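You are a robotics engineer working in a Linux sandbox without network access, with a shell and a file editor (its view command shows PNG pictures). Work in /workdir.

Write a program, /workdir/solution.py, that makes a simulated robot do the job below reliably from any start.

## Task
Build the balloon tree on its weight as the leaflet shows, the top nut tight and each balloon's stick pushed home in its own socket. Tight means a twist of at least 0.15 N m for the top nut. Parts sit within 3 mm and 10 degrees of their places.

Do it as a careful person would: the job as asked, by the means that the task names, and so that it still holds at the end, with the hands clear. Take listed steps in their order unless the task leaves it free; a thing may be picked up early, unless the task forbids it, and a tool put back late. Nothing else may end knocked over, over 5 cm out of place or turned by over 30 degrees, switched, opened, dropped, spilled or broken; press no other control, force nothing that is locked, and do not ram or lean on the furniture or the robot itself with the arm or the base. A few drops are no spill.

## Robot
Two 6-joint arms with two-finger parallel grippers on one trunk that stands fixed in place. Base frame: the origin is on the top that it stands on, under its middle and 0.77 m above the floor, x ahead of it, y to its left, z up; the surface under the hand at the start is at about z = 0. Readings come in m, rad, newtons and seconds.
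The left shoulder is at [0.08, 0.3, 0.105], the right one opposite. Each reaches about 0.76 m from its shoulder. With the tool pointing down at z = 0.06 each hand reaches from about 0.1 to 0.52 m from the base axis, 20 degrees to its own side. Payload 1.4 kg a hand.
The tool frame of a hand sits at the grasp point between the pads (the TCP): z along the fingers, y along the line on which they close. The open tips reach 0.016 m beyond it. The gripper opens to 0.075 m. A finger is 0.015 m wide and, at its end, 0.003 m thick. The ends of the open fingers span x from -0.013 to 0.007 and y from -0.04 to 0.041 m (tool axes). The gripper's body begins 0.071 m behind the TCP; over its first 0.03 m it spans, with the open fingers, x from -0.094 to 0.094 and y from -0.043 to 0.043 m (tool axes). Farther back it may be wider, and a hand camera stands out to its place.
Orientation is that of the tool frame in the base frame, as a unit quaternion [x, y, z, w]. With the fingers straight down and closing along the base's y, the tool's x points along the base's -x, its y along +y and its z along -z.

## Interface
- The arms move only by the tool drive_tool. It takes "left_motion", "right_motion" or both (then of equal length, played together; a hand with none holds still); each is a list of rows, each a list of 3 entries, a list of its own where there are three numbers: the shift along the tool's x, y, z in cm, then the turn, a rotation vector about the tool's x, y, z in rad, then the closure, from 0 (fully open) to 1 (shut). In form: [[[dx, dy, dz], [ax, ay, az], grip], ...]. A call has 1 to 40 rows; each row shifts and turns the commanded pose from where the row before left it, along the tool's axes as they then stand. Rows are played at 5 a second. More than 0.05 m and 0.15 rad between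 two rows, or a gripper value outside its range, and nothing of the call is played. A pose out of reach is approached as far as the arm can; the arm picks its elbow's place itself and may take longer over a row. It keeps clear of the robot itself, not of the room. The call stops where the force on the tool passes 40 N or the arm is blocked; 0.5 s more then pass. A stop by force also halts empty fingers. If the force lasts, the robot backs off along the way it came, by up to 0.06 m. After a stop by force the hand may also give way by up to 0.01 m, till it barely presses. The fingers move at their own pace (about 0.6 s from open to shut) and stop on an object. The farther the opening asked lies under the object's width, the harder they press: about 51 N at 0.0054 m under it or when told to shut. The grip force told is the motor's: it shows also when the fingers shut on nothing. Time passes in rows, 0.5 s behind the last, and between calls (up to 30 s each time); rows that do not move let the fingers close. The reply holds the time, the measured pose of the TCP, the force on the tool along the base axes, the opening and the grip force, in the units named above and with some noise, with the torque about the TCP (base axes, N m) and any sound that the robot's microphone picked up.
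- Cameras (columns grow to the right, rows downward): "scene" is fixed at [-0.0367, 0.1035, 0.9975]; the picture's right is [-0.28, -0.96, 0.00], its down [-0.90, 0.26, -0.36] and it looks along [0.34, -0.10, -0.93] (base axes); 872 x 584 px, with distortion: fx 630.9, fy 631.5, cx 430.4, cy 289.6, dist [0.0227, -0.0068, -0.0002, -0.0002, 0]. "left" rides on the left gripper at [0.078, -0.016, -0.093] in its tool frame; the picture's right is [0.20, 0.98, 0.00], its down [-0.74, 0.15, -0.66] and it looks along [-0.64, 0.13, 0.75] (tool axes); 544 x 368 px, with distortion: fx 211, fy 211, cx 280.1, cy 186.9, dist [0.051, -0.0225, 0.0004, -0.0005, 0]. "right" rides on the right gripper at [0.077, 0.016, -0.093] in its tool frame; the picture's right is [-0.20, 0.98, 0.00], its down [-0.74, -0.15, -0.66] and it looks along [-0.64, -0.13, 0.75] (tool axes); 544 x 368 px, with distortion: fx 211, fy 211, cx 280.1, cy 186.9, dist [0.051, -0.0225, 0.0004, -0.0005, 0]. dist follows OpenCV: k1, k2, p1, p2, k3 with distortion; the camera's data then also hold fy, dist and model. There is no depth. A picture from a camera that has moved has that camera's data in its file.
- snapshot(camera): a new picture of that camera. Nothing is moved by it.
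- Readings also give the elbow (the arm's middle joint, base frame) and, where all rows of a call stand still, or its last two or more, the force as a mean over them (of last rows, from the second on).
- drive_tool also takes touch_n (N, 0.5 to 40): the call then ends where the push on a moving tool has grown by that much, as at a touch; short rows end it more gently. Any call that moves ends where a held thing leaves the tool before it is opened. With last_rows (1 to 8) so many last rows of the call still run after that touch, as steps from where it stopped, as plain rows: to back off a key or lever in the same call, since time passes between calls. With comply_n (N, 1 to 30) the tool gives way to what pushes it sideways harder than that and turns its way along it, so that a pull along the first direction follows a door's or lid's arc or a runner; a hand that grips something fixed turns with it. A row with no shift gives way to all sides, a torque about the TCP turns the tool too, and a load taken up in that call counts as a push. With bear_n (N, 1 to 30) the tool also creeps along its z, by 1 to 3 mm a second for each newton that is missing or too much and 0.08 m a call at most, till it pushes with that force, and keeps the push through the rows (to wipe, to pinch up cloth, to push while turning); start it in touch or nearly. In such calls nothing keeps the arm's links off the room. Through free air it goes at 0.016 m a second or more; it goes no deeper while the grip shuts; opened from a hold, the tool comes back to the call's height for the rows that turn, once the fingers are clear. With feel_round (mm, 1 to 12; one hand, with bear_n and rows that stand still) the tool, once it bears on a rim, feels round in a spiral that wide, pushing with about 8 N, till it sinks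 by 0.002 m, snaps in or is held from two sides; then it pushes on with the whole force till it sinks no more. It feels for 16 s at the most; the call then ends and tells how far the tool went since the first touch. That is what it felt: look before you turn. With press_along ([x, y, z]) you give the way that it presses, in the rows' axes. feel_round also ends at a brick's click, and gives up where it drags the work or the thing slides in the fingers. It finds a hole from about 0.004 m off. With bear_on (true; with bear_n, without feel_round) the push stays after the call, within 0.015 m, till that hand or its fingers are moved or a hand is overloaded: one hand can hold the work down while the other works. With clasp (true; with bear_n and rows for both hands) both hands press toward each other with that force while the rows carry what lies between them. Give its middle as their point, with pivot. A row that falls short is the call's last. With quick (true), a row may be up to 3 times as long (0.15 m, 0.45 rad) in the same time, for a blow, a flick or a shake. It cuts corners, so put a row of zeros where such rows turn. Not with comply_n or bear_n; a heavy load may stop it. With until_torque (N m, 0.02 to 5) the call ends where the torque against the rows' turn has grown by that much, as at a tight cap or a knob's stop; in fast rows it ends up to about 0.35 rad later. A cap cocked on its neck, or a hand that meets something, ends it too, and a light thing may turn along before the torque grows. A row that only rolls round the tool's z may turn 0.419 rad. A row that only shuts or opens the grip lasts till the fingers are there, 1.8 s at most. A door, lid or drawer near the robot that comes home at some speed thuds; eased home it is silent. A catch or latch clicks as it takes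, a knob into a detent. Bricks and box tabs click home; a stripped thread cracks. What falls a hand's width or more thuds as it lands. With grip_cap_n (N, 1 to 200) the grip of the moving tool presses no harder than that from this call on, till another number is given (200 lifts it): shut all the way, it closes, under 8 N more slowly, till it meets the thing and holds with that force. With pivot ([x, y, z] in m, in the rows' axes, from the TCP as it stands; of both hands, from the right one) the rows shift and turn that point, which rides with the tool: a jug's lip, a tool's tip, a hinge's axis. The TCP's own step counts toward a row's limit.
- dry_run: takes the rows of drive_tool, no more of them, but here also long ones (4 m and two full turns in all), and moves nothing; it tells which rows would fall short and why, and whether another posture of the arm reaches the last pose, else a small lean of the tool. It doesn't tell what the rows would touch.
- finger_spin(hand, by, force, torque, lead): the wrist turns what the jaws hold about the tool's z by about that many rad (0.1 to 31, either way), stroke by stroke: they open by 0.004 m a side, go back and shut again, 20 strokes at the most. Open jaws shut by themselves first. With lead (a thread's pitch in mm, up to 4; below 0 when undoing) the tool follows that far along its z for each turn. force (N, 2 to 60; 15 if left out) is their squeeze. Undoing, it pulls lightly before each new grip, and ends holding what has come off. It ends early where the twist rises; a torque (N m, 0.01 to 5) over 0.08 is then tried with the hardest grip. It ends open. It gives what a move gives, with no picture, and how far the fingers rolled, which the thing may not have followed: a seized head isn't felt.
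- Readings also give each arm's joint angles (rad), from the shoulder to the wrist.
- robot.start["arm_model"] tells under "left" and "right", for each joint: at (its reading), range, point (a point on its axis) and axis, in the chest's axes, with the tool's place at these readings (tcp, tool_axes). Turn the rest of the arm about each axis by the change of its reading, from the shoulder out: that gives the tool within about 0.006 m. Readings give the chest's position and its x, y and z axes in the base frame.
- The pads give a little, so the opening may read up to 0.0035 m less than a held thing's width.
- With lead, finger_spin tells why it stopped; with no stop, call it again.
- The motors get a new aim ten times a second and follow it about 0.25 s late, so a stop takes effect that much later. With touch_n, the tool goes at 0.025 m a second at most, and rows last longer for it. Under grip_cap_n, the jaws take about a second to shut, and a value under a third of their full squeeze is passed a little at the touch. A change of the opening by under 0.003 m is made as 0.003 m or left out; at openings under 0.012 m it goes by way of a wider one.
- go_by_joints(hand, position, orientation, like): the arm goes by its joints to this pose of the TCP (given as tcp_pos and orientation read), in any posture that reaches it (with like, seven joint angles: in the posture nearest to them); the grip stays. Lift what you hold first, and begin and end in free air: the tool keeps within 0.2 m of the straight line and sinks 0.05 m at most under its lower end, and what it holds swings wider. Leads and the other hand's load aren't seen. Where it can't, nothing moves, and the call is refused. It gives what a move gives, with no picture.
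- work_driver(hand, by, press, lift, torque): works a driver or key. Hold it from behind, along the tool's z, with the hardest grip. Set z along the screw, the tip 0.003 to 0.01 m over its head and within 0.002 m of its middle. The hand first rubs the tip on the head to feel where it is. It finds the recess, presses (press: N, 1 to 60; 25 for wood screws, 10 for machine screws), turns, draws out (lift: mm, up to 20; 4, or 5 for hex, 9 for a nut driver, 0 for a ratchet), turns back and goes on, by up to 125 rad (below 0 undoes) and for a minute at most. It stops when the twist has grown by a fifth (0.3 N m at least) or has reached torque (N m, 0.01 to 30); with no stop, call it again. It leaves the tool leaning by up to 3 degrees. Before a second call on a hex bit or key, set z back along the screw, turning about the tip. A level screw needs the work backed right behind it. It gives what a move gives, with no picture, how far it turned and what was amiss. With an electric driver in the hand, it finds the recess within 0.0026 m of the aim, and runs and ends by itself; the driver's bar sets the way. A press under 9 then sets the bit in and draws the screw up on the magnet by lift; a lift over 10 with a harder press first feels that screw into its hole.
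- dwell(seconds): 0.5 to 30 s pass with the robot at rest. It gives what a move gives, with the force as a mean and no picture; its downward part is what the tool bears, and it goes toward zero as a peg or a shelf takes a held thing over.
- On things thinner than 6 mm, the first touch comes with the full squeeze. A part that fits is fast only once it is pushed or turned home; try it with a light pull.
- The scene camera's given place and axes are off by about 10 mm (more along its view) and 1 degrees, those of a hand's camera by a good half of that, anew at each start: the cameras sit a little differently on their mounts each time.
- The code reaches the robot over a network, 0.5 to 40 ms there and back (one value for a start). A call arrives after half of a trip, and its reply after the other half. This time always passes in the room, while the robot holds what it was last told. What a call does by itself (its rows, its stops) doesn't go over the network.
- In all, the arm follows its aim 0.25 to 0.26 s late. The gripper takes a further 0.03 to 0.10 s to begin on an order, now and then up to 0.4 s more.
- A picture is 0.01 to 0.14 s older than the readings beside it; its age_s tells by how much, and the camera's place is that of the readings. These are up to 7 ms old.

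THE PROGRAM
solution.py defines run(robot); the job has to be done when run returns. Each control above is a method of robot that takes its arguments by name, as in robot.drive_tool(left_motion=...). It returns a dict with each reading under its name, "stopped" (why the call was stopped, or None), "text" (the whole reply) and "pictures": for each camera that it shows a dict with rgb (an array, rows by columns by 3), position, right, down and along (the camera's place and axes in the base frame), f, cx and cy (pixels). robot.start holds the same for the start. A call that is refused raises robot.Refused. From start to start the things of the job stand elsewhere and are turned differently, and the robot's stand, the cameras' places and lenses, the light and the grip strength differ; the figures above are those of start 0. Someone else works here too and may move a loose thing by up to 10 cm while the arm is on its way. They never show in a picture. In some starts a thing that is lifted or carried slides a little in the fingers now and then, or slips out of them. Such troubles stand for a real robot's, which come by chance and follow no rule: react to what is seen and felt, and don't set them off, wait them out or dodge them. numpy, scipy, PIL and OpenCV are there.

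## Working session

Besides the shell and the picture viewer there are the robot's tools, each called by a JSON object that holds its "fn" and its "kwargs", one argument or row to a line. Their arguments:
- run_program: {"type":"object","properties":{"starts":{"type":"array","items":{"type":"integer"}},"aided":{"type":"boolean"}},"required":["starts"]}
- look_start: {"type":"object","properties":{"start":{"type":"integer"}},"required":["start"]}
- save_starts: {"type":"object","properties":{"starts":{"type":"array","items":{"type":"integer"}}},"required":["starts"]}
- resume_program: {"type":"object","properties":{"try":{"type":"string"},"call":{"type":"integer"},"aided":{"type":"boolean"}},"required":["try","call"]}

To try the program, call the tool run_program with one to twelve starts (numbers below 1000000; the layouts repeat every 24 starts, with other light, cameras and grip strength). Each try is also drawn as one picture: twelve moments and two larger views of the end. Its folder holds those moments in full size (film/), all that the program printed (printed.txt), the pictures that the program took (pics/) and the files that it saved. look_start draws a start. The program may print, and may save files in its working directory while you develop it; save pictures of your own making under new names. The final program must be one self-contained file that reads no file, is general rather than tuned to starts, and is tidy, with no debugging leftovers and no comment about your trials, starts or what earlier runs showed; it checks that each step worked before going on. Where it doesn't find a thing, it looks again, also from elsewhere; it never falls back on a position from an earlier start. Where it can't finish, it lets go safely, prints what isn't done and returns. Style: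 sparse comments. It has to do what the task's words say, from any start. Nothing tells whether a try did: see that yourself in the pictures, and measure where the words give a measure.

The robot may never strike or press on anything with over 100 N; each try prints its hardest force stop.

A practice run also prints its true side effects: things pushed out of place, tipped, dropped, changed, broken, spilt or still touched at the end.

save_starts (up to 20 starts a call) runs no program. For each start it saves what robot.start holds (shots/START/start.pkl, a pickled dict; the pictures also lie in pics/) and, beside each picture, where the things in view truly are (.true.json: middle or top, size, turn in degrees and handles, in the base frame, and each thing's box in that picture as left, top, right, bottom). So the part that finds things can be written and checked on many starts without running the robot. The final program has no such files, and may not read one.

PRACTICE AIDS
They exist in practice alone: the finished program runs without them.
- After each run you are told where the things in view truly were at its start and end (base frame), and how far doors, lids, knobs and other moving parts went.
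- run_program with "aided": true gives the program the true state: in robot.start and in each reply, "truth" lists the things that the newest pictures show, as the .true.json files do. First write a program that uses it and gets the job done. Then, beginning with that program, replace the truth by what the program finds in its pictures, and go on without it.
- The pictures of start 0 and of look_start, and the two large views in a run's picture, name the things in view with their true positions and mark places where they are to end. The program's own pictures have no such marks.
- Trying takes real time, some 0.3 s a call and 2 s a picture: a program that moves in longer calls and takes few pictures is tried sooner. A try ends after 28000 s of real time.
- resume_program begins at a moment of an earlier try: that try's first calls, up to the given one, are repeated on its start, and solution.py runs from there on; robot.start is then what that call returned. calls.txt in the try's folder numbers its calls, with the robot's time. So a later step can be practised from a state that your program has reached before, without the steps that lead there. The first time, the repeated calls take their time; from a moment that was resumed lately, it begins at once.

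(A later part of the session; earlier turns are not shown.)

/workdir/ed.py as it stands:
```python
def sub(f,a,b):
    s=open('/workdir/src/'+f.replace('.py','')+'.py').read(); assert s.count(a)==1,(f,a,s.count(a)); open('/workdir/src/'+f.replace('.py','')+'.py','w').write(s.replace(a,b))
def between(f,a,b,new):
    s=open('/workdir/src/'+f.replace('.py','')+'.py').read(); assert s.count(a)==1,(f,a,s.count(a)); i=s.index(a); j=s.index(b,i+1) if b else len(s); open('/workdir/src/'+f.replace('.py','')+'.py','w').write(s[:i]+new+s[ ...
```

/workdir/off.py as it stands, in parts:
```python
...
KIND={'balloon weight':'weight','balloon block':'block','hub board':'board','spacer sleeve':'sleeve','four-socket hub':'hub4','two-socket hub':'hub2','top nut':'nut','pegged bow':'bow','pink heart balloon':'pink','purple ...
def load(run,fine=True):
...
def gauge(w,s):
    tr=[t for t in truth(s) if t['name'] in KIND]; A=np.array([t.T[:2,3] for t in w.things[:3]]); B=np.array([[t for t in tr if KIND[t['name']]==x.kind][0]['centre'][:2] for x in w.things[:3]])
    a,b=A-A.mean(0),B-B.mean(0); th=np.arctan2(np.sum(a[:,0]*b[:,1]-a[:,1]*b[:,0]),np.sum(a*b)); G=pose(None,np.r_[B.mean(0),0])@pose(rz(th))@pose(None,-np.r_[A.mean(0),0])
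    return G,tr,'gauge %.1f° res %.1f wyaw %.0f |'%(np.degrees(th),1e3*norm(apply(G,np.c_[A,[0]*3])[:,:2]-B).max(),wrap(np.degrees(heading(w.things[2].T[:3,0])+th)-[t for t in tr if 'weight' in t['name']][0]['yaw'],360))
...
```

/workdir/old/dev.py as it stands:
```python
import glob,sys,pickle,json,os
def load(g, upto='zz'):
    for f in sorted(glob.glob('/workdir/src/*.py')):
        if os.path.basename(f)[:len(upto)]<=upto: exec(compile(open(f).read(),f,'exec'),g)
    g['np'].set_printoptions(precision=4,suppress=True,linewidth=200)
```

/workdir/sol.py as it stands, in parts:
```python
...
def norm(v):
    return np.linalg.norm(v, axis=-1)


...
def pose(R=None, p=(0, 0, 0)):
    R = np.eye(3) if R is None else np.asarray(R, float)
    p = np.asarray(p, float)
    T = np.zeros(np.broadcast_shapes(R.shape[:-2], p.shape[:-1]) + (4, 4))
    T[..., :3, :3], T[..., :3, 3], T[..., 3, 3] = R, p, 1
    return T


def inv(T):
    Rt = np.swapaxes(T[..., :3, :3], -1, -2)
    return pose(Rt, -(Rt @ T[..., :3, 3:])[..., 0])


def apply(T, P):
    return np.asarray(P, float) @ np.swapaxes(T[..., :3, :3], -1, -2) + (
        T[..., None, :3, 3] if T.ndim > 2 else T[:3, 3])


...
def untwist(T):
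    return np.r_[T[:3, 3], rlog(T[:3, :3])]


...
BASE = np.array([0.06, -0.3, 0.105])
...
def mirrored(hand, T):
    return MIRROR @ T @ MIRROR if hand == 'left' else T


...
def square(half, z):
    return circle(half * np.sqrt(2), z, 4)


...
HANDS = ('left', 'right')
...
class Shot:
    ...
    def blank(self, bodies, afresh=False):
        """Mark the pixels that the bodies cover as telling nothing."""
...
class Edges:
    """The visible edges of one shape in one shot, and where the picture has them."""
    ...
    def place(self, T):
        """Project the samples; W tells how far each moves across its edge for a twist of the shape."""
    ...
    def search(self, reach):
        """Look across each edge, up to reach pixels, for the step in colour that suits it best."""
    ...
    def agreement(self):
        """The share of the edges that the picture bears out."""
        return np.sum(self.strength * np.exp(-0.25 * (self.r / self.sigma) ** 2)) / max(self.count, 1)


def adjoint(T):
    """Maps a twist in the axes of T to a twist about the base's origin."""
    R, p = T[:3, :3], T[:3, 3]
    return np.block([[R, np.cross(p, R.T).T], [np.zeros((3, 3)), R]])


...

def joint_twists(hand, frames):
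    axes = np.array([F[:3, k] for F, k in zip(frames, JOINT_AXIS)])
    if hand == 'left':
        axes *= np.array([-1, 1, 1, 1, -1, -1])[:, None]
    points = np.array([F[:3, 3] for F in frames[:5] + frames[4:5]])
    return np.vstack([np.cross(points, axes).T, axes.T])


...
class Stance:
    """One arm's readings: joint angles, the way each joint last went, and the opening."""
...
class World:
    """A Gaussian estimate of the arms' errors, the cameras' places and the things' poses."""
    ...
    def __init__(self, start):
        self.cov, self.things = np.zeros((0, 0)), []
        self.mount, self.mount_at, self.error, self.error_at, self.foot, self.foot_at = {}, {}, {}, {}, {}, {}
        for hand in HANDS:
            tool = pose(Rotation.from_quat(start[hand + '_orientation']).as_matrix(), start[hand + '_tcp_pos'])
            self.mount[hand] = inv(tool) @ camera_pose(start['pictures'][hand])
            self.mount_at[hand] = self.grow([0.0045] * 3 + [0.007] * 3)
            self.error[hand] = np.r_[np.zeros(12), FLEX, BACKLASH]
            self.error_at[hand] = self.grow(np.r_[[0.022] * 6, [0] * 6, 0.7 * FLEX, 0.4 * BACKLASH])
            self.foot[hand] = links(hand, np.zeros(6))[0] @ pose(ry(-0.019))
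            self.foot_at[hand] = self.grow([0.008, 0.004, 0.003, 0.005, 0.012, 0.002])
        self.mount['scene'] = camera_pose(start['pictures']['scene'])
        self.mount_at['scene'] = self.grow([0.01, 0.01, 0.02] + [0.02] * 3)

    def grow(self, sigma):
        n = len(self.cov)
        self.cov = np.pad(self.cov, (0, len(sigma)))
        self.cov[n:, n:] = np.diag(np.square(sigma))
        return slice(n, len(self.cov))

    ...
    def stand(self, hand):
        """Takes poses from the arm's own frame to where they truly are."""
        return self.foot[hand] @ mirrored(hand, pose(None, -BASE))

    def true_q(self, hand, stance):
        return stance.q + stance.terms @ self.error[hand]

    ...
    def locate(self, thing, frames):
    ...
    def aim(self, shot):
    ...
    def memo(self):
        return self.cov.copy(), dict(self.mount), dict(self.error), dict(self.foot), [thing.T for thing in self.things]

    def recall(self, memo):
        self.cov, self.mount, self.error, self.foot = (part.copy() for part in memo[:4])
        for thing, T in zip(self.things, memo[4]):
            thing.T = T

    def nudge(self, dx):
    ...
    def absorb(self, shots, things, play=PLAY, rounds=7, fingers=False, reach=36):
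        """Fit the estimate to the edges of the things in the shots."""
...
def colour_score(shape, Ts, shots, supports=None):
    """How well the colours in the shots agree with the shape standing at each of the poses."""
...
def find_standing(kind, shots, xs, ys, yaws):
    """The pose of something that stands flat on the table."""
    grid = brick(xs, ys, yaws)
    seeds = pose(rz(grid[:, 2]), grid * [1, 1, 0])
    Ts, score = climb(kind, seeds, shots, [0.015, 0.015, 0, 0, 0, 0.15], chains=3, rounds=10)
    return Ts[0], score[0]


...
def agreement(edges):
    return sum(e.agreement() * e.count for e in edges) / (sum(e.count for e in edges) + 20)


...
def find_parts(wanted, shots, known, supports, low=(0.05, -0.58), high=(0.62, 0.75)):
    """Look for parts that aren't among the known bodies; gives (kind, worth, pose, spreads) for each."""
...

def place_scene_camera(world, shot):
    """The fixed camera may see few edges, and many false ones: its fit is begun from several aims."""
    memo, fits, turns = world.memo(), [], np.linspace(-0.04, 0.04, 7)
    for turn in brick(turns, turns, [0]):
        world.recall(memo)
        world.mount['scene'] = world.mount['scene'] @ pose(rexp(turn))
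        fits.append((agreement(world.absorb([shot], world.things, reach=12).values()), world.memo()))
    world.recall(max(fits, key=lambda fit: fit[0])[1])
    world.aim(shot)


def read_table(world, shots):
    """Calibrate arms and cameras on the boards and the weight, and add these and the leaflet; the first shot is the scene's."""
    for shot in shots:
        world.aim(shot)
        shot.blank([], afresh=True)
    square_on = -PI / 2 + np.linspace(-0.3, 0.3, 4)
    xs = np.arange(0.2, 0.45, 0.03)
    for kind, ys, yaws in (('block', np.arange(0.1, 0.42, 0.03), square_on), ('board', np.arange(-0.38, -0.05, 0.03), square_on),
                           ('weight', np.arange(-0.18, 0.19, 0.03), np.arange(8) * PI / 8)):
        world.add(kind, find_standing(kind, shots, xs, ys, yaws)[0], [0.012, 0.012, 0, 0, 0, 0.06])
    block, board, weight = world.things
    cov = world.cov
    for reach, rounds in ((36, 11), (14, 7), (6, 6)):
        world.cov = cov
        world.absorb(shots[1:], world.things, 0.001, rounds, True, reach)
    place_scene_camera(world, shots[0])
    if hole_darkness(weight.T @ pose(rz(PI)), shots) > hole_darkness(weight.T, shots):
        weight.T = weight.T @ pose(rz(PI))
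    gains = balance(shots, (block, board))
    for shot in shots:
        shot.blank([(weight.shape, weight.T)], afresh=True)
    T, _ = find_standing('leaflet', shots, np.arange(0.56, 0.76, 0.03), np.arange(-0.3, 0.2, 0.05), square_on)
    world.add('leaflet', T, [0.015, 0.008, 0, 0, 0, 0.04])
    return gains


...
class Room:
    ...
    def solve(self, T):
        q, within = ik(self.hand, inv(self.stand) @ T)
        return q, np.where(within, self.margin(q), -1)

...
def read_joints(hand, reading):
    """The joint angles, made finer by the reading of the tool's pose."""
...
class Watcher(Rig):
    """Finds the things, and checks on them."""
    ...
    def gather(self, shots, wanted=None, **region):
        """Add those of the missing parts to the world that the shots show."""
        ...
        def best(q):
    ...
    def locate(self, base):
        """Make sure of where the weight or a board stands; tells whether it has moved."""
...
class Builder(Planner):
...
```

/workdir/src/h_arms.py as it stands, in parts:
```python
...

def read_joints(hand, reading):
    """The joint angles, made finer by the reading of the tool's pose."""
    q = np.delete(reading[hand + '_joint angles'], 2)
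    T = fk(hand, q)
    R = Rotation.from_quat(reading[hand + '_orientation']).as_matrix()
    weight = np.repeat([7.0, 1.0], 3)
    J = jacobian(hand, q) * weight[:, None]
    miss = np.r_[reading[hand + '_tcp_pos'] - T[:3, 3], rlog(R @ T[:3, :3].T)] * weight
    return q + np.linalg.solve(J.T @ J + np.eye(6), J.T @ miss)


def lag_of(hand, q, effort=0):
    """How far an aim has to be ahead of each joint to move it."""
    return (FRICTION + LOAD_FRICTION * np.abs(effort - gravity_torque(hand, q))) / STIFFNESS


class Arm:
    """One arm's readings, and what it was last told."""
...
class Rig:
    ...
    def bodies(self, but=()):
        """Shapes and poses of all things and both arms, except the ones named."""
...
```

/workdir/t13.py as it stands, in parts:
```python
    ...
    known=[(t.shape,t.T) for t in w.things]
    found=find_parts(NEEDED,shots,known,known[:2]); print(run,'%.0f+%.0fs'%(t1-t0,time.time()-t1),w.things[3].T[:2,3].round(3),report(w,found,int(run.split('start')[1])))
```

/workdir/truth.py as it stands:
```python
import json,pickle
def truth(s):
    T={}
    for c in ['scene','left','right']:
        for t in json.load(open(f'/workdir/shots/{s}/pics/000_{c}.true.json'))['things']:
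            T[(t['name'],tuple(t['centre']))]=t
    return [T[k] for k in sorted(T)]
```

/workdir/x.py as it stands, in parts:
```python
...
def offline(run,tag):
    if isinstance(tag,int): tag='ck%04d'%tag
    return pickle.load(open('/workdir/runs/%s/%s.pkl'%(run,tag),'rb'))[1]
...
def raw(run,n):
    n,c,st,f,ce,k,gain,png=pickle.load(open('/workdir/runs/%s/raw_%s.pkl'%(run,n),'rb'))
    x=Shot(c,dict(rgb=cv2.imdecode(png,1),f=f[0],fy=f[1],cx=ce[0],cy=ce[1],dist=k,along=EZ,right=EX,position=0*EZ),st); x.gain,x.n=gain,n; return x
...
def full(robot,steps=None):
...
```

View /workdir/v/a.png

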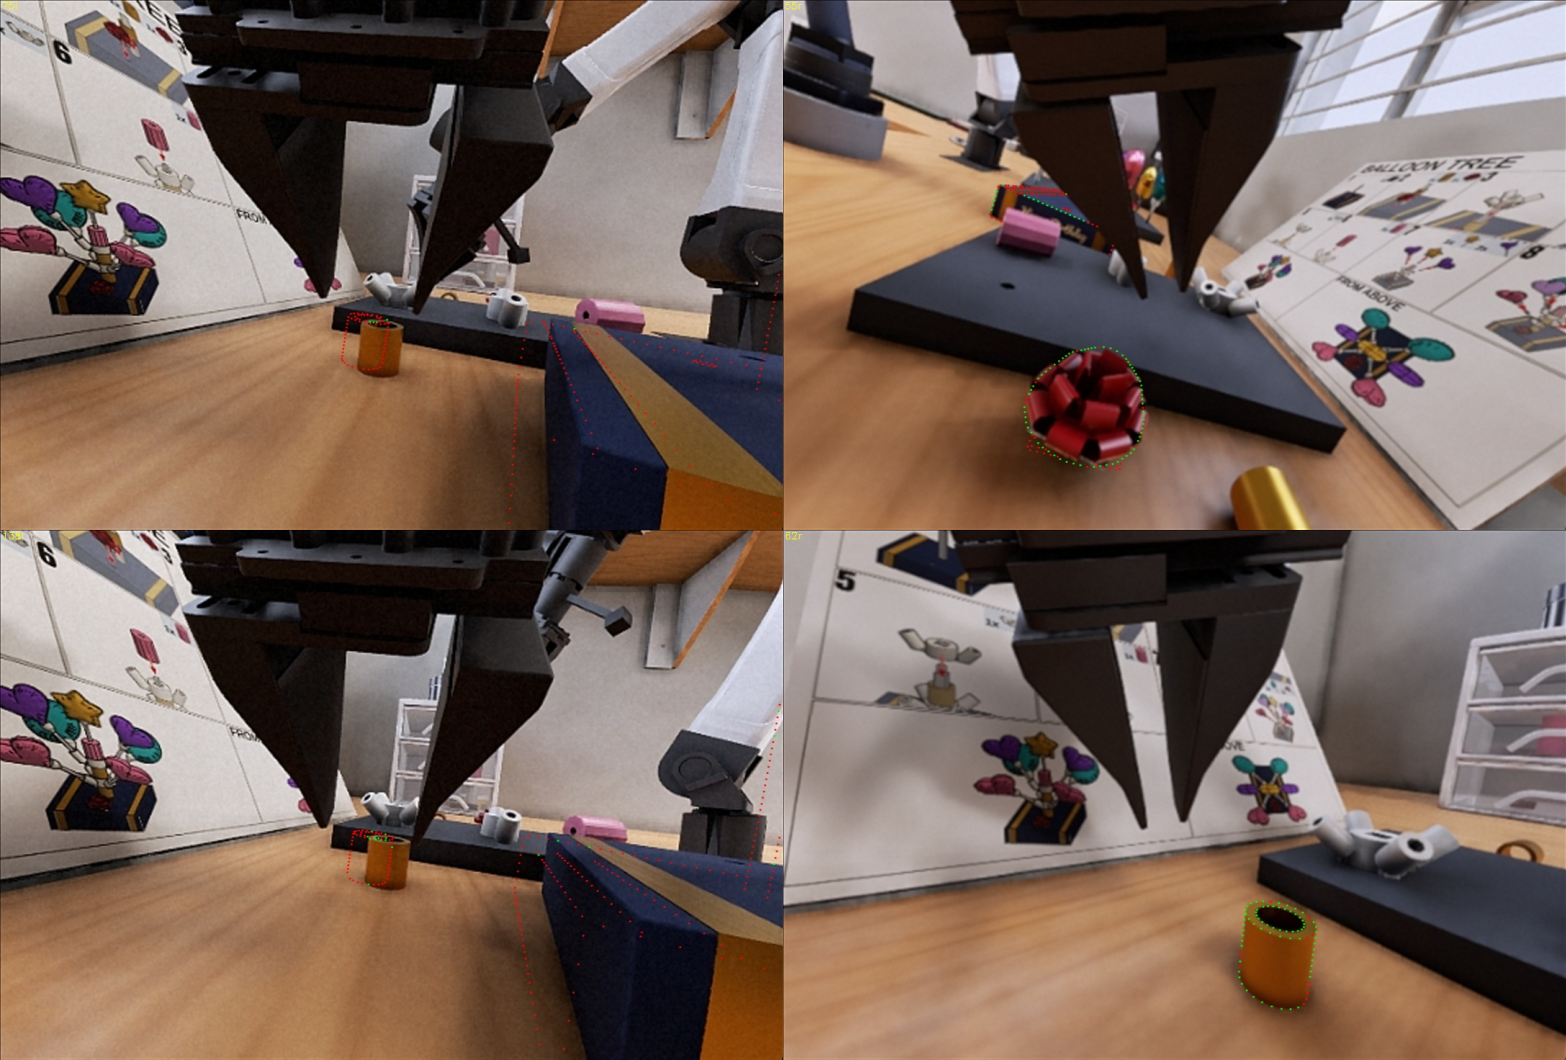

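```bash
cd /workdir; cat > t74.py <<'E'
from x import *
from truth import truth
from off import gauge
np.set_printoptions(linewidth=200,suppress=True)
def survey_shots(run):
    ks=sorted([f.split('raw_')[1][:-4] for f in glob.glob('runs/%s/raw_*.pkl'%run)],key=lambda k:int(k[:-1]))
    sc=[i for i,k in enumerate(ks) if k[-1]=='s']
    i=0
    while i+2<len(sc) and sc[i+2]-sc[i+1]==21 and int(ks[sc[i+2]][:-1])<150 and 'tour' not in open('runs/%s/log.txt'%run).read()[:600]: i+=1
    shots=[raw(run,k) for k in ks[sc[i]:sc[i+1]]]
    for s in shots: s.gain=np.float32([1,1,1])/255
    S=int(run.split('start')[1]); start=pickle.load(open('shots/%d/start.pkl'%S,'rb'))
    return S,start,shots
def table(w,shots):
    out={}
    for h in (*HANDS,'scene'):
        for t in w.things[:3]:
            es=[]
            for s in shots:
                if s.camera==h:
                    w.aim(s); e=Edges(s,t.shape,t.T,s.bodies+[(o.shape,o.T) for o in w.things if o is not t])
                    if e.count>5: e.place(t.T); e.search(np.full(e.count,1.5)); es.append(e)
            out[h[0]+t.kind[:2]]='%d/%.2f'%(sum(e.count for e in es),agreement(es))
    return ' '.join(k+':'+v for k,v in out.items())
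def feet(w): return ' '.join(str((untwist(w.foot[h]@inv(mirrored(h,pose(None,BASE))))*U)[:3].round()) for h in HANDS)
if __name__=='__main__':
  for run in sys.argv[1:]:
    S,start,shots=survey_shots(run); w=World(start); t0=time.time(); read_table(w,shots)
    print(run[-7:],table(w,shots),gauge(w,S)[2],feet(w),'%.0fs'%(time.time()-t0))
E
export OMP_NUM_THREADS=1 OPENBLAS_NUM_THREADS=1; (python t74.py $(cd runs; ls -d 039_start1*) > o0.txt 2>&1 & python t74.py $(cd runs; ls -d 038_start*) > o1.txt 2>&1; wait); cat o0.txt o1.txt | sed 's/gauge//; s/wyaw//'
```

```text
start10 lbl:898/0.08 lbo:437/0.15 lwe:1460/0.20 rbl:562/0.43 rbo:920/0.74 rwe:1305/0.67 sbl:121/0.24 sbo:154/0.72 swe:285/0.72  -1.2° res 1.3  -1 | [-10.   9.  -6.] [17. -6. -4.] 8s
start11 lbl:944/0.58 lbo:434/0.70 lwe:1289/0.69 rbl:556/0.58 rbo:879/0.74 rwe:1517/0.71 sbl:95/0.51 sbo:99/0.61 swe:108/0.63  0.1° res 0.5  0 | [ 1.  1. -3.] [-1. -1. -2.] 8s
start12 lbl:1008/0.64 lbo:361/0.67 lwe:1318/0.59 rbl:553/0.70 rbo:937/0.79 rwe:1530/0.66 sbl:124/0.50 sbo:132/0.75 swe:286/0.75  -0.0° res 0.6  -0 | [ 6.  0. -4.] [10.  3. -7.] 8s
start13 lbl:1060/0.67 lbo:397/0.73 lwe:1781/0.55 rbl:528/0.64 rbo:869/0.74 rwe:1678/0.56 sbl:154/0.73 sbo:155/0.77 swe:341/0.75  -0.2° res 0.3  0 | [12. -1. -4.] [-2.  0. -3.] 9s
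start14 lbl:1029/0.68 lbo:376/0.65 lwe:1318/0.64 rbl:582/0.61 rbo:855/0.67 rwe:1510/0.58 sbl:134/0.67 sbo:131/0.64 swe:229/0.58  -0.1° res 0.2  0 | [-2.  0. -1.] [-3. -2. -0.] 9s
start15 lbl:1113/0.68 lbo:446/0.72 lwe:1492/0.67 rbl:615/0.40 rbo:990/0.61 rwe:1593/0.50 sbl:41/0.55 sbo:132/0.77 swe:63/0.58  0.3° res 0.4  -0 | [ 1.  1. -3.] [13. -2. -4.] 8s
start16 lbl:894/0.59 lbo:305/0.63 lwe:1309/0.54 rbl:591/0.70 rbo:874/0.75 rwe:1552/0.57 sbl:59/0.58 sbo:156/0.73 swe:227/0.63  0.4° res 0.4  -0 | [-4. -1.  1.] [ 3.  2. -2.] 8s
start17 lbl:964/0.61 lbo:425/0.37 lwe:1405/0.61 rbl:486/0.40 rbo:865/0.56 rwe:1437/0.30 sbl:79/0.58 sbo:156/0.33 swe:332/0.68  -0.3° res 5.1  0 | [-7.  6. -0.] [-9. -8.  0.] 10s
start18 lbl:970/0.54 lbo:454/0.56 lwe:1362/0.53 rbl:469/0.65 rbo:838/0.71 rwe:1264/0.66 sbl:153/0.59 sbo:154/0.66 swe:285/0.73  0.3° res 0.3  -0 | [-2.  2. -2.] [11.  2. -5.] 9s
start19 lbl:927/0.62 lbo:342/0.69 lwe:1382/0.58 rbl:642/0.69 rbo:936/0.71 rwe:1575/0.63 sbl:119/0.47 sbo:151/0.44 swe:275/0.48  -0.6° res 0.4  0 | [-9.  1. -2.] [14. -3. -4.] 9s
_start0 lbl:957/0.60 lbo:378/0.71 lwe:1560/0.66 rbl:528/0.60 rbo:861/0.74 rwe:1674/0.58 sbl:152/0.63 sbo:155/0.76 swe:326/0.75  -0.1° res 0.2  -0 | [-7.  1. -1.] [ 0. -3. -6.] 8s
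_start1 lbl:862/0.65 lbo:486/0.73 lwe:1565/0.67 rbl:522/0.77 rbo:848/0.79 rwe:1311/0.70 sbl:100/0.59 sbo:154/0.75 swe:287/0.74  0.1° res 0.4  -0 | [-12.   4.   0.] [10.  0. -5.] 9s
_start2 lbl:1003/0.54 lbo:467/0.56 lwe:1477/0.50 rbl:467/0.62 rbo:824/0.64 rwe:1342/0.59 sbl:185/0.68 sbo:124/0.67 swe:290/0.76  -0.0° res 0.2  -0 | [-1.  2. -2.] [-4. -4. -4.] 9s
_start3 lbl:1021/0.56 lbo:388/0.61 lwe:1717/0.56 rbl:588/0.69 rbo:922/0.73 rwe:1936/0.69 sbl:123/0.60 sbo:132/0.69 swe:295/0.71  0.3° res 0.2  -0 | [ 2. -1.  0.] [ 5. -1. -5.] 9s
_start4 lbl:965/0.66 lbo:504/0.77 lwe:1654/0.68 rbl:490/0.57 rbo:782/0.67 rwe:1225/0.61 sbl:156/0.65 sbo:122/0.64 swe:324/0.69  0.0° res 0.3  0 | [13.  2. -4.] [ 5. -1. -6.] 10s
_start5 lbl:971/0.61 lbo:547/0.72 lwe:1720/0.67 rbl:462/0.68 rbo:797/0.69 rwe:1586/0.66 sbl:187/0.64 sbo:124/0.69 swe:291/0.77  0.2° res 0.5  -0 | [ 1. -3. -3.] [ 0.  3. -3.] 9s
_start7 lbl:1147/0.67 lbo:481/0.73 lwe:1430/0.64 rbl:567/0.61 rbo:867/0.66 rwe:1473/0.59 sbl:134/0.60 sbo:154/0.71 swe:281/0.71  -0.0° res 0.6  0 | [ 1. -2. -3.] [-6. -5. -7.] 9s
_start8 lbl:926/0.52 lbo:385/0.55 lwe:1176/0.56 rbl:479/0.50 rbo:806/0.64 rwe:1262/0.56 sbl:185/0.69 sbo:123/0.66 swe:288/0.76  -0.1° res 0.6  -0 | [ 6. -5. -5.] [-2.  2.  0.] 10s
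_start9 lbl:989/0.64 lbo:372/0.64 lwe:1007/0.62 rbl:534/0.53 rbo:921/0.72 rwe:1658/0.66 sbl:105/0.50 sbo:131/0.59 swe:219/0.55  -0.4° res 0.1  0 | [ 2.  2. -4.] [17.  1. -6.] 9s
```

```bash
cd /workdir; cat > t75.py <<'E'
from t74 import *
def prep(run):
    S,start,shots=survey_shots(run); world=World(start)
    for shot in shots:
        world.aim(shot); shot.blank([], afresh=True)
    square_on = -PI / 2 + np.linspace(-0.3, 0.3, 4); xs = np.arange(0.2, 0.45, 0.03)
    for kind, ys, yaws in (('block', np.arange(0.1, 0.42, 0.03), square_on), ('board', np.arange(-0.38, -0.05, 0.03), square_on),('weight', np.arange(-0.18, 0.19, 0.03), np.arange(8) * PI / 8)):
        world.add(kind, find_standing(kind, shots, xs, ys, yaws)[0], [0.012, 0.012, 0, 0, 0, 0.06])
    return S,world,shots
if __name__=='__main__':
  for run in sys.argv[1:]:
    S,world,shots=prep(run); memo=world.memo()
    for h in HANDS:
        own=[s for s in shots if s.camera==h]; out=[]; t0=time.time()
        for k in range(10):
            world.recall(memo)
            world.error[h]=world.error[h]+np.r_[0,0,0,RNG.normal(size=3)*0.03*(k>0),np.zeros(17)]
            for reach,rounds in ((36,11),(14,7)):
                world.cov=memo[0]; e=world.absorb(own,world.things,0.001,rounds,True,reach)
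            out.append(agreement([x for (s,key),x in e.items() if isinstance(key,Thing)]))
        print(run[-7:],h[0],np.round(out,2),'%.0fs'%(time.time()-t0),flush=True)
E
export OMP_NUM_THREADS=1 OPENBLAS_NUM_THREADS=1; (python t75.py 039_start10 039_start17 039_start15 > o0.txt 2>&1 & python t75.py 039_start19 038_start8 038_start2 > o1.txt 2>&1; wait); cat o0.txt o1.txt
```

```text
start10 l [0.17 0.26 0.27 0.11 0.48 0.14 0.23 0.12 0.15 0.18] 15s
start10 r [0.71 0.71 0.61 0.71 0.71 0.71 0.71 0.71 0.71 0.71] 15s
start17 l [0.64 0.52 0.56 0.46 0.58 0.64 0.51 0.27 0.15 0.18] 14s
start17 r [0.38 0.44 0.33 0.29 0.3  0.29 0.21 0.29 0.09 0.3 ] 15s
start15 l [0.71 0.71 0.7  0.7  0.71 0.7  0.71 0.71 0.57 0.71] 14s
start15 r [0.27 0.15 0.6  0.34 0.1  0.6  0.6  0.15 0.6  0.52] 16s
start19 l [0.62 0.62 0.43 0.14 0.47 0.62 0.44 0.27 0.49 0.62] 15s
start19 r [0.67 0.67 0.67 0.67 0.67 0.49 0.58 0.44 0.67 0.67] 16s
_start8 l [0.57 0.07 0.45 0.43 0.57 0.18 0.08 0.17 0.12 0.12] 14s
_start8 r [0.59 0.59 0.59 0.59 0.59 0.59 0.53 0.59 0.12 0.59] 15s
_start2 l [0.54 0.48 0.53 0.18 0.41 0.48 0.54 0.32 0.2  0.53] 14s
_start2 r [0.62 0.63 0.45 0.51 0.63 0.62 0.63 0.57 0.63 0.62] 15s
```

```bash
cd /workdir; cat > t76.py <<'E'
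from t74 import *
rows=[]
for d in sorted(glob.glob('runs/03[89]_start*')):
    run=d[5:]; S=int(run.split('start')[1])
    if S in (10,17): continue
    job=offline(run,int(sorted(glob.glob(d+'/ck0*'))[-1][-8:-4])); w=job.world; start=pickle.load(open('shots/%d/start.pkl'%S,'rb'))
    w0=World(start)
    for h in HANDS:
        q=read_joints(h,start); st=Stance(h,q,np.zeros(6),0)
        T0=w0.stand(h)@fk(h,w0.true_q(h,st)); T=w.stand(h)@fk(h,w.true_q(h,st)); m=1 if h=='right' else -1
        foot=untwist(inv(w0.foot[h])@w.foot[h]); mo=untwist(inv(w0.mount[h])@w.mount[h])
        rows.append(np.r_[np.degrees(w.error[h][:6]),foot*U*[1,m,1,m,1,m],(T-T0)[:3,3]*1e3*[1,m,1],mo*U])
R=np.array(rows); names='q1 q2 q3 q4 q5 q6 fx fy fz frx fry frz tx ty tz mx my mz mrx mry mrz'.split()
print(' '.join('%s %.1f±%.1f'%(n,a,b) for n,a,b in zip(names,R.mean(0),R.std(0))))
C=np.corrcoef(R.T)
for i in range(len(names)):
    for j in range(i):
        if abs(C[i,j])>.5: print(names[j],names[i],'%.2f slope %.2f'%(C[i,j],np.polyfit(R[:,j],R[:,i],1)[0]))
E
python t76.py
```

```text
q1 -0.1±0.5 q2 0.3±0.3 q3 -0.1±0.3 q4 0.2±2.1 q5 -0.2±1.6 q6 -0.5±1.7 fx 0.6±6.5 fy -0.2±2.1 fz -1.6±1.9 frx -0.0±0.1 fry 0.1±0.3 frz 0.0±0.0 tx 0.7±3.2 ty -0.3±1.7 tz -2.7±0.5 mx 0.9±3.1 my -0.0±3.2 mz 1.2±7.3 mrx -0.1±0.4 mry 0.0±0.4 mrz 0.1±0.5
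q1 q5 0.92 slope 2.79
q4 fx 0.93 slope 2.88
q1 fy 0.55 slope 2.20
q5 fy 0.71 slope 0.93
q4 fz -0.95 slope -0.86
fx fz -0.86 slope -0.25
q5 frx 0.58 slope 0.05
q2 fry -0.88 slope -1.00
q1 frz 0.86 slope 0.01
q5 frz 0.78 slope 0.00
frx frz 0.60 slope 0.03
q4 tx -0.76 slope -1.14
fx tx -0.51 slope -0.25
fz tx 0.71 slope 1.17
q4 tz 0.57 slope 0.14
fx tz 0.54 slope 0.04
fz tz -0.61 slope -0.16
tz mrz 0.51 slope 0.45
```

```bash
cd /workdir; ls -d runs/*/ | while read d; do [ -f $d/raw_45s.pkl -o -f $d/raw_47s.pkl ] && echo -n "$(basename $d) "; done; echo; ls runs/039_start10/raw_* | sed 's/.*raw_//; s/.pkl//' | sort -n | head -24 | tr '\n' ' '; ls runs/01[0-9]_start*/data.pkl 2>/dev/null | tr '\n' ' '; sed -n 1,75p src/a_geom.py | grep -n "def "; sed -n '/^def twist/,/^def blend/p' src/a_geom.py
```

```text
3s 5l 7l 9l 11l 13l 15l 17l 19l 21l 23l 26r 28r 30r 32r 34r 36r 38r 40r 42r 44r 46s 48s 50s runs/010_start0/data.pkl runs/010_start1/data.pkl runs/010_start2/data.pkl runs/010_start3/data.pkl runs/010_start6/data.pkl runs/010_start7/data.pkl runs/011_start21/data.pkl runs/014_start16/data.pkl runs/014_start21/data.pkl 17:def unit(v):
22:def norm(v):
26:def wrap(a, period=2 * PI):
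30:def axis_turn(k, a):
41:def rx(a):
45:def ry(a):
49:def rz(a):
53:def rexp(v):
57:def rlog(R):
61:def pose(R=None, p=(0, 0, 0)):
69:def inv(T):
74:def apply(T, P):
def twist(x):
    return pose(rexp(x[3:]), x[:3])


def untwist(T):
    return np.r_[T[:3, 3], rlog(T[:3, :3])]


def frame(z, x):
    z = unit(z)
    y = unit(np.cross(z, x))
    return np.stack([np.cross(y, z), y, np.broadcast_to(z, y.shape)], -1)


def swing(a, b):
    """The shortest rotation that takes direction a to direction b."""
    n = np.cross(unit(a), unit(b))
    return rexp(unit(n) * np.arctan2(norm(n), unit(a) @ unit(b)))


def angle(a, b):
    return np.arccos(np.clip(np.sum(unit(a) * unit(b), -1), -1, 1))


def heading(v):
    return np.arctan2(v[..., 1], v[..., 0])


def blend(A, B, s):
```

```bash
cd /workdir; sed -n 53,80p src/a_geom.py; cat > t77.py <<'E'
from t75 import *
def new_prior(world,start):
    for hand in HANDS:
        i=np.arange(len(world.cov))[world.error_at[hand]][:6]; world.cov[i,i]=np.square([0.012,0.008,0.008,0.035,0.035,0.035])
        i=np.arange(len(world.cov))[world.foot_at[hand]]; world.cov[i,i]=np.square([0.012,0.004,0.004,0.005,0.012,0.002])
    frames=world.frames({h:Stance(h,read_joints(h,start),np.zeros(6),0) for h in HANDS})
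    for hand in HANDS:
        (*_,tool),A=frames[hand]; J=(adjoint(inv(tool))@A)[:3,:len(world.cov)]
        K=world.cov@J.T@np.linalg.inv(J@world.cov@J.T+np.eye(3)*0.004**2); world.cov=world.cov-K@J@world.cov
def rough(world,shots,at,scale,n=160):
    dx=np.zeros((n,len(world.cov))); dx[:,at]=RNG.multivariate_normal(np.zeros(len(at)),world.cov[np.ix_(at,at)],n)*scale
    score=np.zeros(n)
    for shot in shots:
        frames,camera=world.aim(shot)
        for thing in world.things:
            T,A=world.locate(thing,frames); d=dx@(A-camera)[:,:len(world.cov)].T
            if d.any(): score+=colour_score(thing.shape,pose(Rotation.from_rotvec(d[:,3:]).as_matrix(),d[:,:3])@T,[shot])
    world.nudge(dx[np.argsort(-score)[:n//16]].mean(0))
if __name__=='__main__':
  for run in sys.argv[1:]:
    S,world,shots=prep(run); start=pickle.load(open('shots/%d/start.pkl'%S,'rb')); new_prior(world,start); memo=world.memo()
    for trial in range(3):
        world.recall(memo); t0=time.time(); ix=np.arange(len(world.cov))
        if trial:
            for h in HANDS:
                at=np.r_[ix[world.error_at[h]],ix[world.foot_at[h]]]; dx=0.*ix; dx[at]=RNG.multivariate_normal(np.zeros(len(at)),world.cov[np.ix_(at,at)])*.6; world.nudge(dx)
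        for scale in (1,0.8,0.6,0.45,0.3,0.2):
            for h in HANDS:
                rough(world,[s for s in shots if s.camera==h],np.r_[ix[world.error_at[h]],ix[world.foot_at[h]]],scale)
            for t in world.things: rough(world,shots[1:],ix[t.at],scale)
        t1=time.time(); off=' '.join(str(np.degrees(world.error[h][3:6]).round(1)) for h in HANDS)
        for reach,rounds in ((20,8),(10,7),(6,6)):
            world.cov=memo[0]; world.absorb(shots[1:],world.things,0.001,rounds,True,reach)
        print(run[-7:],re.sub(r'\w+:\d+/','',table(world,shots[1:]))[:30],gauge(world,S)[2][6:20],off,'->',' '.join(str(np.degrees(world.error[h][3:6]).round(1)) for h in HANDS),'%.0f+%.0fs'%(t1-t0,time.time()-t1),flush=True)
E
sed -i 's/^from t75 import \*/from t75 import *\nimport re/' t77.py
export OMP_NUM_THREADS=1 OPENBLAS_NUM_THREADS=1; (python t77.py 039_start10 039_start17 039_start15 > o0.txt 2>&1 & python t77.py 039_start19 038_start8 038_start2 > o1.txt 2>&1; wait); cat o0.txt o1.txt
```

```text
def rexp(v):
    return cv2.Rodrigues(np.asarray(v, float).reshape(3, 1))[0]


def rlog(R):
    return Rotation.from_matrix(R).as_rotvec()


def pose(R=None, p=(0, 0, 0)):
    R = np.eye(3) if R is None else np.asarray(R, float)
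    p = np.asarray(p, float)
    T = np.zeros(np.broadcast_shapes(R.shape[:-2], p.shape[:-1]) + (4, 4))
    T[..., :3, :3], T[..., :3, 3], T[..., 3, 3] = R, p, 1
    return T


def inv(T):
    Rt = np.swapaxes(T[..., :3, :3], -1, -2)
    return pose(Rt, -(Rt @ T[..., :3, 3:])[..., 0])


def apply(T, P):
    return np.asarray(P, float) @ np.swapaxes(T[..., :3, :3], -1, -2) + (
        T[..., None, :3, 3] if T.ndim > 2 else T[:3, 3])


def shifted(T, d):
    return pose(None, d) @ T
start10 0.59 0.73 0.64 0.69 0.74 0.67  -0.0° res 0.4  [-5.7 -1.2 -0.4] [ 2.  -1.3 -2.4] -> [-5.3 -1.2  0.3] [ 2.4 -0.8 -2.6] 1+4s
start10 0.59 0.73 0.64 0.68 0.74 0.67  -0.0° res 0.5  [-5.1 -0.7  0.1] [ 2.2 -1.5 -1.6] -> [-5.2 -1.2  0.3] [ 2.6 -0.8 -2.6] 2+4s
start10 0.59 0.73 0.64 0.69 0.74 0.67  -0.0° res 0.4  [-5.8 -1.1 -0.3] [ 2.  -0.8 -0.9] -> [-5.4 -1.2  0.3] [ 2.4 -0.8 -2.6] 1+4s
start17 0.61 0.70 0.61 0.68 0.75 0.67  0.1° res 0.4 w [-3.1  0.6  2.8] [-4.4  0.1  3.1] -> [-2.7  0.3  1.8] [-4.7  0.   2.4] 1+3s
start17 0.61 0.70 0.61 0.68 0.75 0.67  -0.1° res 0.4  [-2.9  0.6  2.8] [-4.4  0.1  2.9] -> [-2.8  0.3  1.8] [-4.5  0.   2.5] 1+4s
start17 0.61 0.70 0.62 0.68 0.75 0.67  0.2° res 0.4 w [-3.2  0.1  2.5] [-3.8  0.5  2.9] -> [-2.6  0.3  1.8] [-4.5  0.   2.4] 2+4s
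start15 0.68 0.73 0.70 0.57 0.70 0.53  -0.1° res 0.4  [ 0.6 -1.4 -0.7] [ 4.8 -2.6 -0.8] -> [ 0.8  0.4 -1.5] [ 5.4 -2.  -0.5] 1+4s
start15 0.68 0.73 0.70 0.57 0.70 0.53  -0.2° res 0.4  [ 0.5 -1.4 -0.5] [ 5.8 -3.2 -1.8] -> [ 1.   0.4 -1.5] [ 5.4 -2.  -0.5] 1+4s
start15 0.68 0.73 0.70 0.57 0.70 0.53  0.4° res 0.4 w [ 1.  -1.3 -1.4] [ 5.3 -2.4 -0.5] -> [ 1.   0.4 -1.5] [ 5.5 -2.  -0.5] 1+4s
start19 0.62 0.69 0.57 0.68 0.71 0.62  -0.3° res 0.3  [-2.3 -0.1 -0.4] [ 1.9 -1.1  2.4] -> [-2.1 -0.7  0.1] [ 2.3 -1.2  1.5] 1+4s
start19 0.62 0.69 0.57 0.68 0.71 0.62  0.1° res 0.3 w [-2.2  0.  -0.4] [ 2.3 -1.2  2.3] -> [-2.2 -0.7  0.1] [ 2.4 -1.2  1.5] 2+4s
start19 0.62 0.69 0.57 0.68 0.71 0.62  0.0° res 0.3 w [-2.5  0.3 -0.4] [ 2.5 -0.7  2.7] -> [-2.2 -0.7  0.1] [ 2.3 -1.2  1.5] 2+4s
_start8 0.52 0.55 0.57 0.51 0.64 0.57  0.2° res 0.6 w [1.6 4.6 0.4] [-0.6  1.9 -0.2] -> [ 1.5  3.4 -2.1] [-0.9  0.9 -1.2] 1+4s
_start8 0.52 0.55 0.57 0.51 0.64 0.57  -0.0° res 0.6  [ 1.7  3.7 -0.2] [-0.8  2.6 -0.1] -> [ 1.6  3.4 -2.1] [-1.   0.9 -1.2] 1+4s
_start8 0.52 0.55 0.57 0.51 0.64 0.57  0.3° res 0.7 w [ 1.5  4.1 -0.2] [-0.8  2.2  0.7] -> [ 1.7  3.5 -2.2] [-0.9  0.9 -1.2] 2+3s
_start2 0.54 0.56 0.49 0.63 0.64 0.59  0.2° res 0.2 w [-0.5 -0.9  3.3] [-1.7 -2.  -0.2] -> [-0.6 -1.2  1.3] [-0.9 -2.  -0.4] 2+4s
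_start2 0.54 0.56 0.49 0.63 0.64 0.59  -0.2° res 0.2  [-0.9 -0.8  3.2] [-1.  -2.  -0.1] -> [-0.7 -1.2  1.3] [-0.8 -2.  -0.4] 1+4s
_start2 0.54 0.56 0.49 0.63 0.64 0.59  0.5° res 0.2 w [-0.8 -0.9  3.4] [-1.2 -2.1 -0.5] -> [-0.6 -1.2  1.4] [-0.7 -2.  -0.4] 2+4s
```

```bash
cd /workdir; python - <<'E'
from ed import *
sub('e_world',"self.grow([0.0045] * 3 + [0.007] * 3)","self.grow([0.004, 0.004, 0.007] + [0.008] * 3)")
sub('e_world',"np.r_[[0.022] * 6, [0] * 6,","np.r_[0.013, 0.009, 0.009, [0.038] * 3, [0] * 6,")
sub('e_world',"self.grow([0.008, 0.004, 0.003, 0.005, 0.012, 0.002])","self.grow([0.012, 0.004, 0.004, 0.005, 0.012, 0.002])")
sub('e_world',"""self.grow([0.01, 0.01, 0.02] + [0.02] * 3)
""","""self.grow([0.01, 0.01, 0.02] + [0.02] * 3)
        # The errors go together so that the fingertips lie within some millimetres of their readings.
        frames = self.frames({hand: Stance(hand, read_joints(hand, start), np.zeros(6), 0) for hand in HANDS})
        J = np.vstack([(adjoint(inv(frames[hand][0][-1])) @ frames[hand][1])[:3, :-12] for hand in HANDS])
        self.cov -= self.cov @ J.T @ np.linalg.solve(J @ self.cov @ J.T + 0.004 ** 2 * np.eye(6), J @ self.cov)
""")
s=open('src/h_arms.py').read(); a=s.index('def read_joints'); b=s.index('def lag_of'); rj=s[a:b]
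open('src/h_arms.py','w').write(s[:a]+s[b:])
sub('e_world','def joint_twists',rj+'def joint_twists')
sub('f_find','''def read_table(world, shots):''','''def shift_by_colours(world, shots, at, scale, n=160):
    """Move some of the unknowns toward where the colours in the shots suit the things best."""
    dx, score = np.zeros((n, len(world.cov))), np.zeros(n)
    dx[:, at] = scale * RNG.multivariate_normal(np.zeros(len(at)), world.cov[np.ix_(at, at)], n)
    for shot in shots:
        frames, camera = world.aim(shot)
        for thing in world.things:
            T, A = world.locate(thing, frames)
            d = dx @ (A - camera)[:, :-12].T
            if d.any():
                score += colour_score(thing.shape, pose(Rotation.from_rotvec(d[:, 3:]).as_matrix(), d[:, :3]) @ T, [shot])
    world.nudge(dx[np.argsort(-score)[:n // 16]].mean(0))


def calibrate(world, shots):
    """Fit the arms, their cameras and the things to the shots: first by colours, then by edges."""
    memo, fits = world.memo(), []
    own = {hand: [shot for shot in shots if shot.camera == hand] for hand in HANDS}
    while len(fits) < 4 and all(worth < 0.5 for worth, _ in fits):
        world.recall(memo)
        for scale in (1, 0.8, 0.6, 0.45, 0.3, 0.2):
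            for hand in HANDS:
                shift_by_colours(world, own[hand], np.r_[world.error_at[hand], world.foot_at[hand]], scale)
            for thing in world.things:
                shift_by_colours(world, shots, np.r_[thing.at], scale)
        for reach, rounds in ((20, 8), (10, 7), (6, 6)):
            world.cov = memo[0]
            edges = world.absorb(shots, world.things, 0.001, rounds, True, reach)
        worth = min(agreement([e for (shot, key), e in edges.items() if shot in own[hand] and key in world.things]) for hand in HANDS)
        fits.append((worth, world.memo()))
    world.recall(max(fits, key=lambda fit: fit[0])[1])
    for shot in shots:
        world.aim(shot)


def read_table(world, shots):''')
between('f_find',"    cov = world.cov\n    for reach, rounds in ((36, 11)","    place_scene_camera","    calibrate(world, shots[1:])\n")
E
cat > t78.py <<'E'
from t74 import *
import re
from off import KIND
for run in sys.argv[1:]:
    S,start,shots=survey_shots(run); job=Builder.__new__(Builder); job.robot=None; job.world=w=World(start); job.arms={h:Arm(h,start) for h in HANDS}; job.unknown,job.ignored=[],[]
    t0=time.time(); read_table(w,shots); t1=time.time()
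    found=Watcher.gather.__closure__ and None
    known=job.bodies(HANDS); found=find_parts(dict(NEEDED),shots,known,known[:2])
    G,tr,g=gauge(w,S); errs=[]
    for kind,worth,T,sig in found:
        c=apply(G@T,SHAPES[kind].middle); d=min([norm(c-t['centre']) for t in tr if KIND[t['name']]==kind] or [0])
        if d>0.005: errs.append('%s %.0f'%(kind,d*1e3))
    print(run[-7:],re.sub(r'\w+:\d+/','',table(w,shots)),g[6:20],'found',len(found),errs,'%.0f+%.0fs'%(t1-t0,time.time()-t1),flush=True)
E
export OMP_NUM_THREADS=1 OPENBLAS_NUM_THREADS=1; (python t78.py $(cd runs; ls -d 039_start1*) > o0.txt 2>&1 & sleep 2; python t78.py $(cd runs; ls -d 038_start*) > o1.txt 2>&1; wait); cat o0.txt o1.txt
```

```text
start10 0.58 0.72 0.65 0.67 0.73 0.67 0.58 0.72 0.73 -0.1° res 0.5  found 13 [] 8+7s
start11 0.58 0.70 0.69 0.58 0.74 0.71 0.51 0.61 0.63 0.1° res 0.5 w found 13 [] 7+7s
start12 0.64 0.67 0.59 0.70 0.79 0.66 0.50 0.76 0.75 -0.0° res 0.6  found 13 [] 9+9s
start13 0.67 0.73 0.55 0.64 0.73 0.56 0.72 0.77 0.76 0.3° res 0.3 w found 13 [] 10+7s
start14 0.68 0.65 0.64 0.61 0.66 0.58 0.67 0.64 0.58 -0.0° res 0.2  found 13 [] 8+6s
start15 0.68 0.72 0.67 0.60 0.71 0.57 0.55 0.77 0.58 0.1° res 0.4 w found 13 [] 8+7s
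start16 0.59 0.63 0.54 0.70 0.75 0.57 0.58 0.73 0.63 0.0° res 0.4 w found 12 ['teal 228'] 9+7s
start17 0.61 0.69 0.61 0.67 0.75 0.68 0.61 0.77 0.68 -0.1° res 0.4  found 13 [] 9+6s
start18 0.54 0.55 0.53 0.65 0.71 0.66 0.59 0.66 0.73 0.1° res 0.3 w found 13 [] 9+6s
start19 0.62 0.69 0.58 0.69 0.71 0.63 0.48 0.48 0.46 -0.8° res 0.4  found 13 [] 8+7s
_start0 0.60 0.71 0.66 0.59 0.74 0.58 0.63 0.75 0.76 -0.2° res 0.2  found 13 [] 8+7s
_start1 0.65 0.73 0.67 0.77 0.79 0.70 0.58 0.75 0.73 -0.3° res 0.4  found 13 [] 8+10s
_start2 0.54 0.55 0.50 0.62 0.64 0.59 0.68 0.67 0.76 -0.0° res 0.2  found 13 [] 9+7s
_start3 0.56 0.61 0.56 0.69 0.73 0.69 0.60 0.69 0.71 -0.2° res 0.2  found 13 [] 9+8s
_start4 0.66 0.77 0.68 0.57 0.67 0.61 0.64 0.63 0.70 0.0° res 0.3 w found 13 [] 8+7s
_start5 0.61 0.72 0.67 0.68 0.69 0.66 0.64 0.69 0.77 -0.1° res 0.5  found 13 ['pink 8'] 9+6s
_start7 0.67 0.73 0.64 0.61 0.66 0.59 0.60 0.71 0.71 -0.0° res 0.6  found 13 [] 9+6s
_start8 0.52 0.55 0.57 0.50 0.64 0.56 0.69 0.66 0.76 -0.1° res 0.6  found 12 [] 9+7s
_start9 0.64 0.64 0.62 0.53 0.72 0.66 0.50 0.59 0.54 0.0° res 0.1 w found 13 [] 8+7s
```

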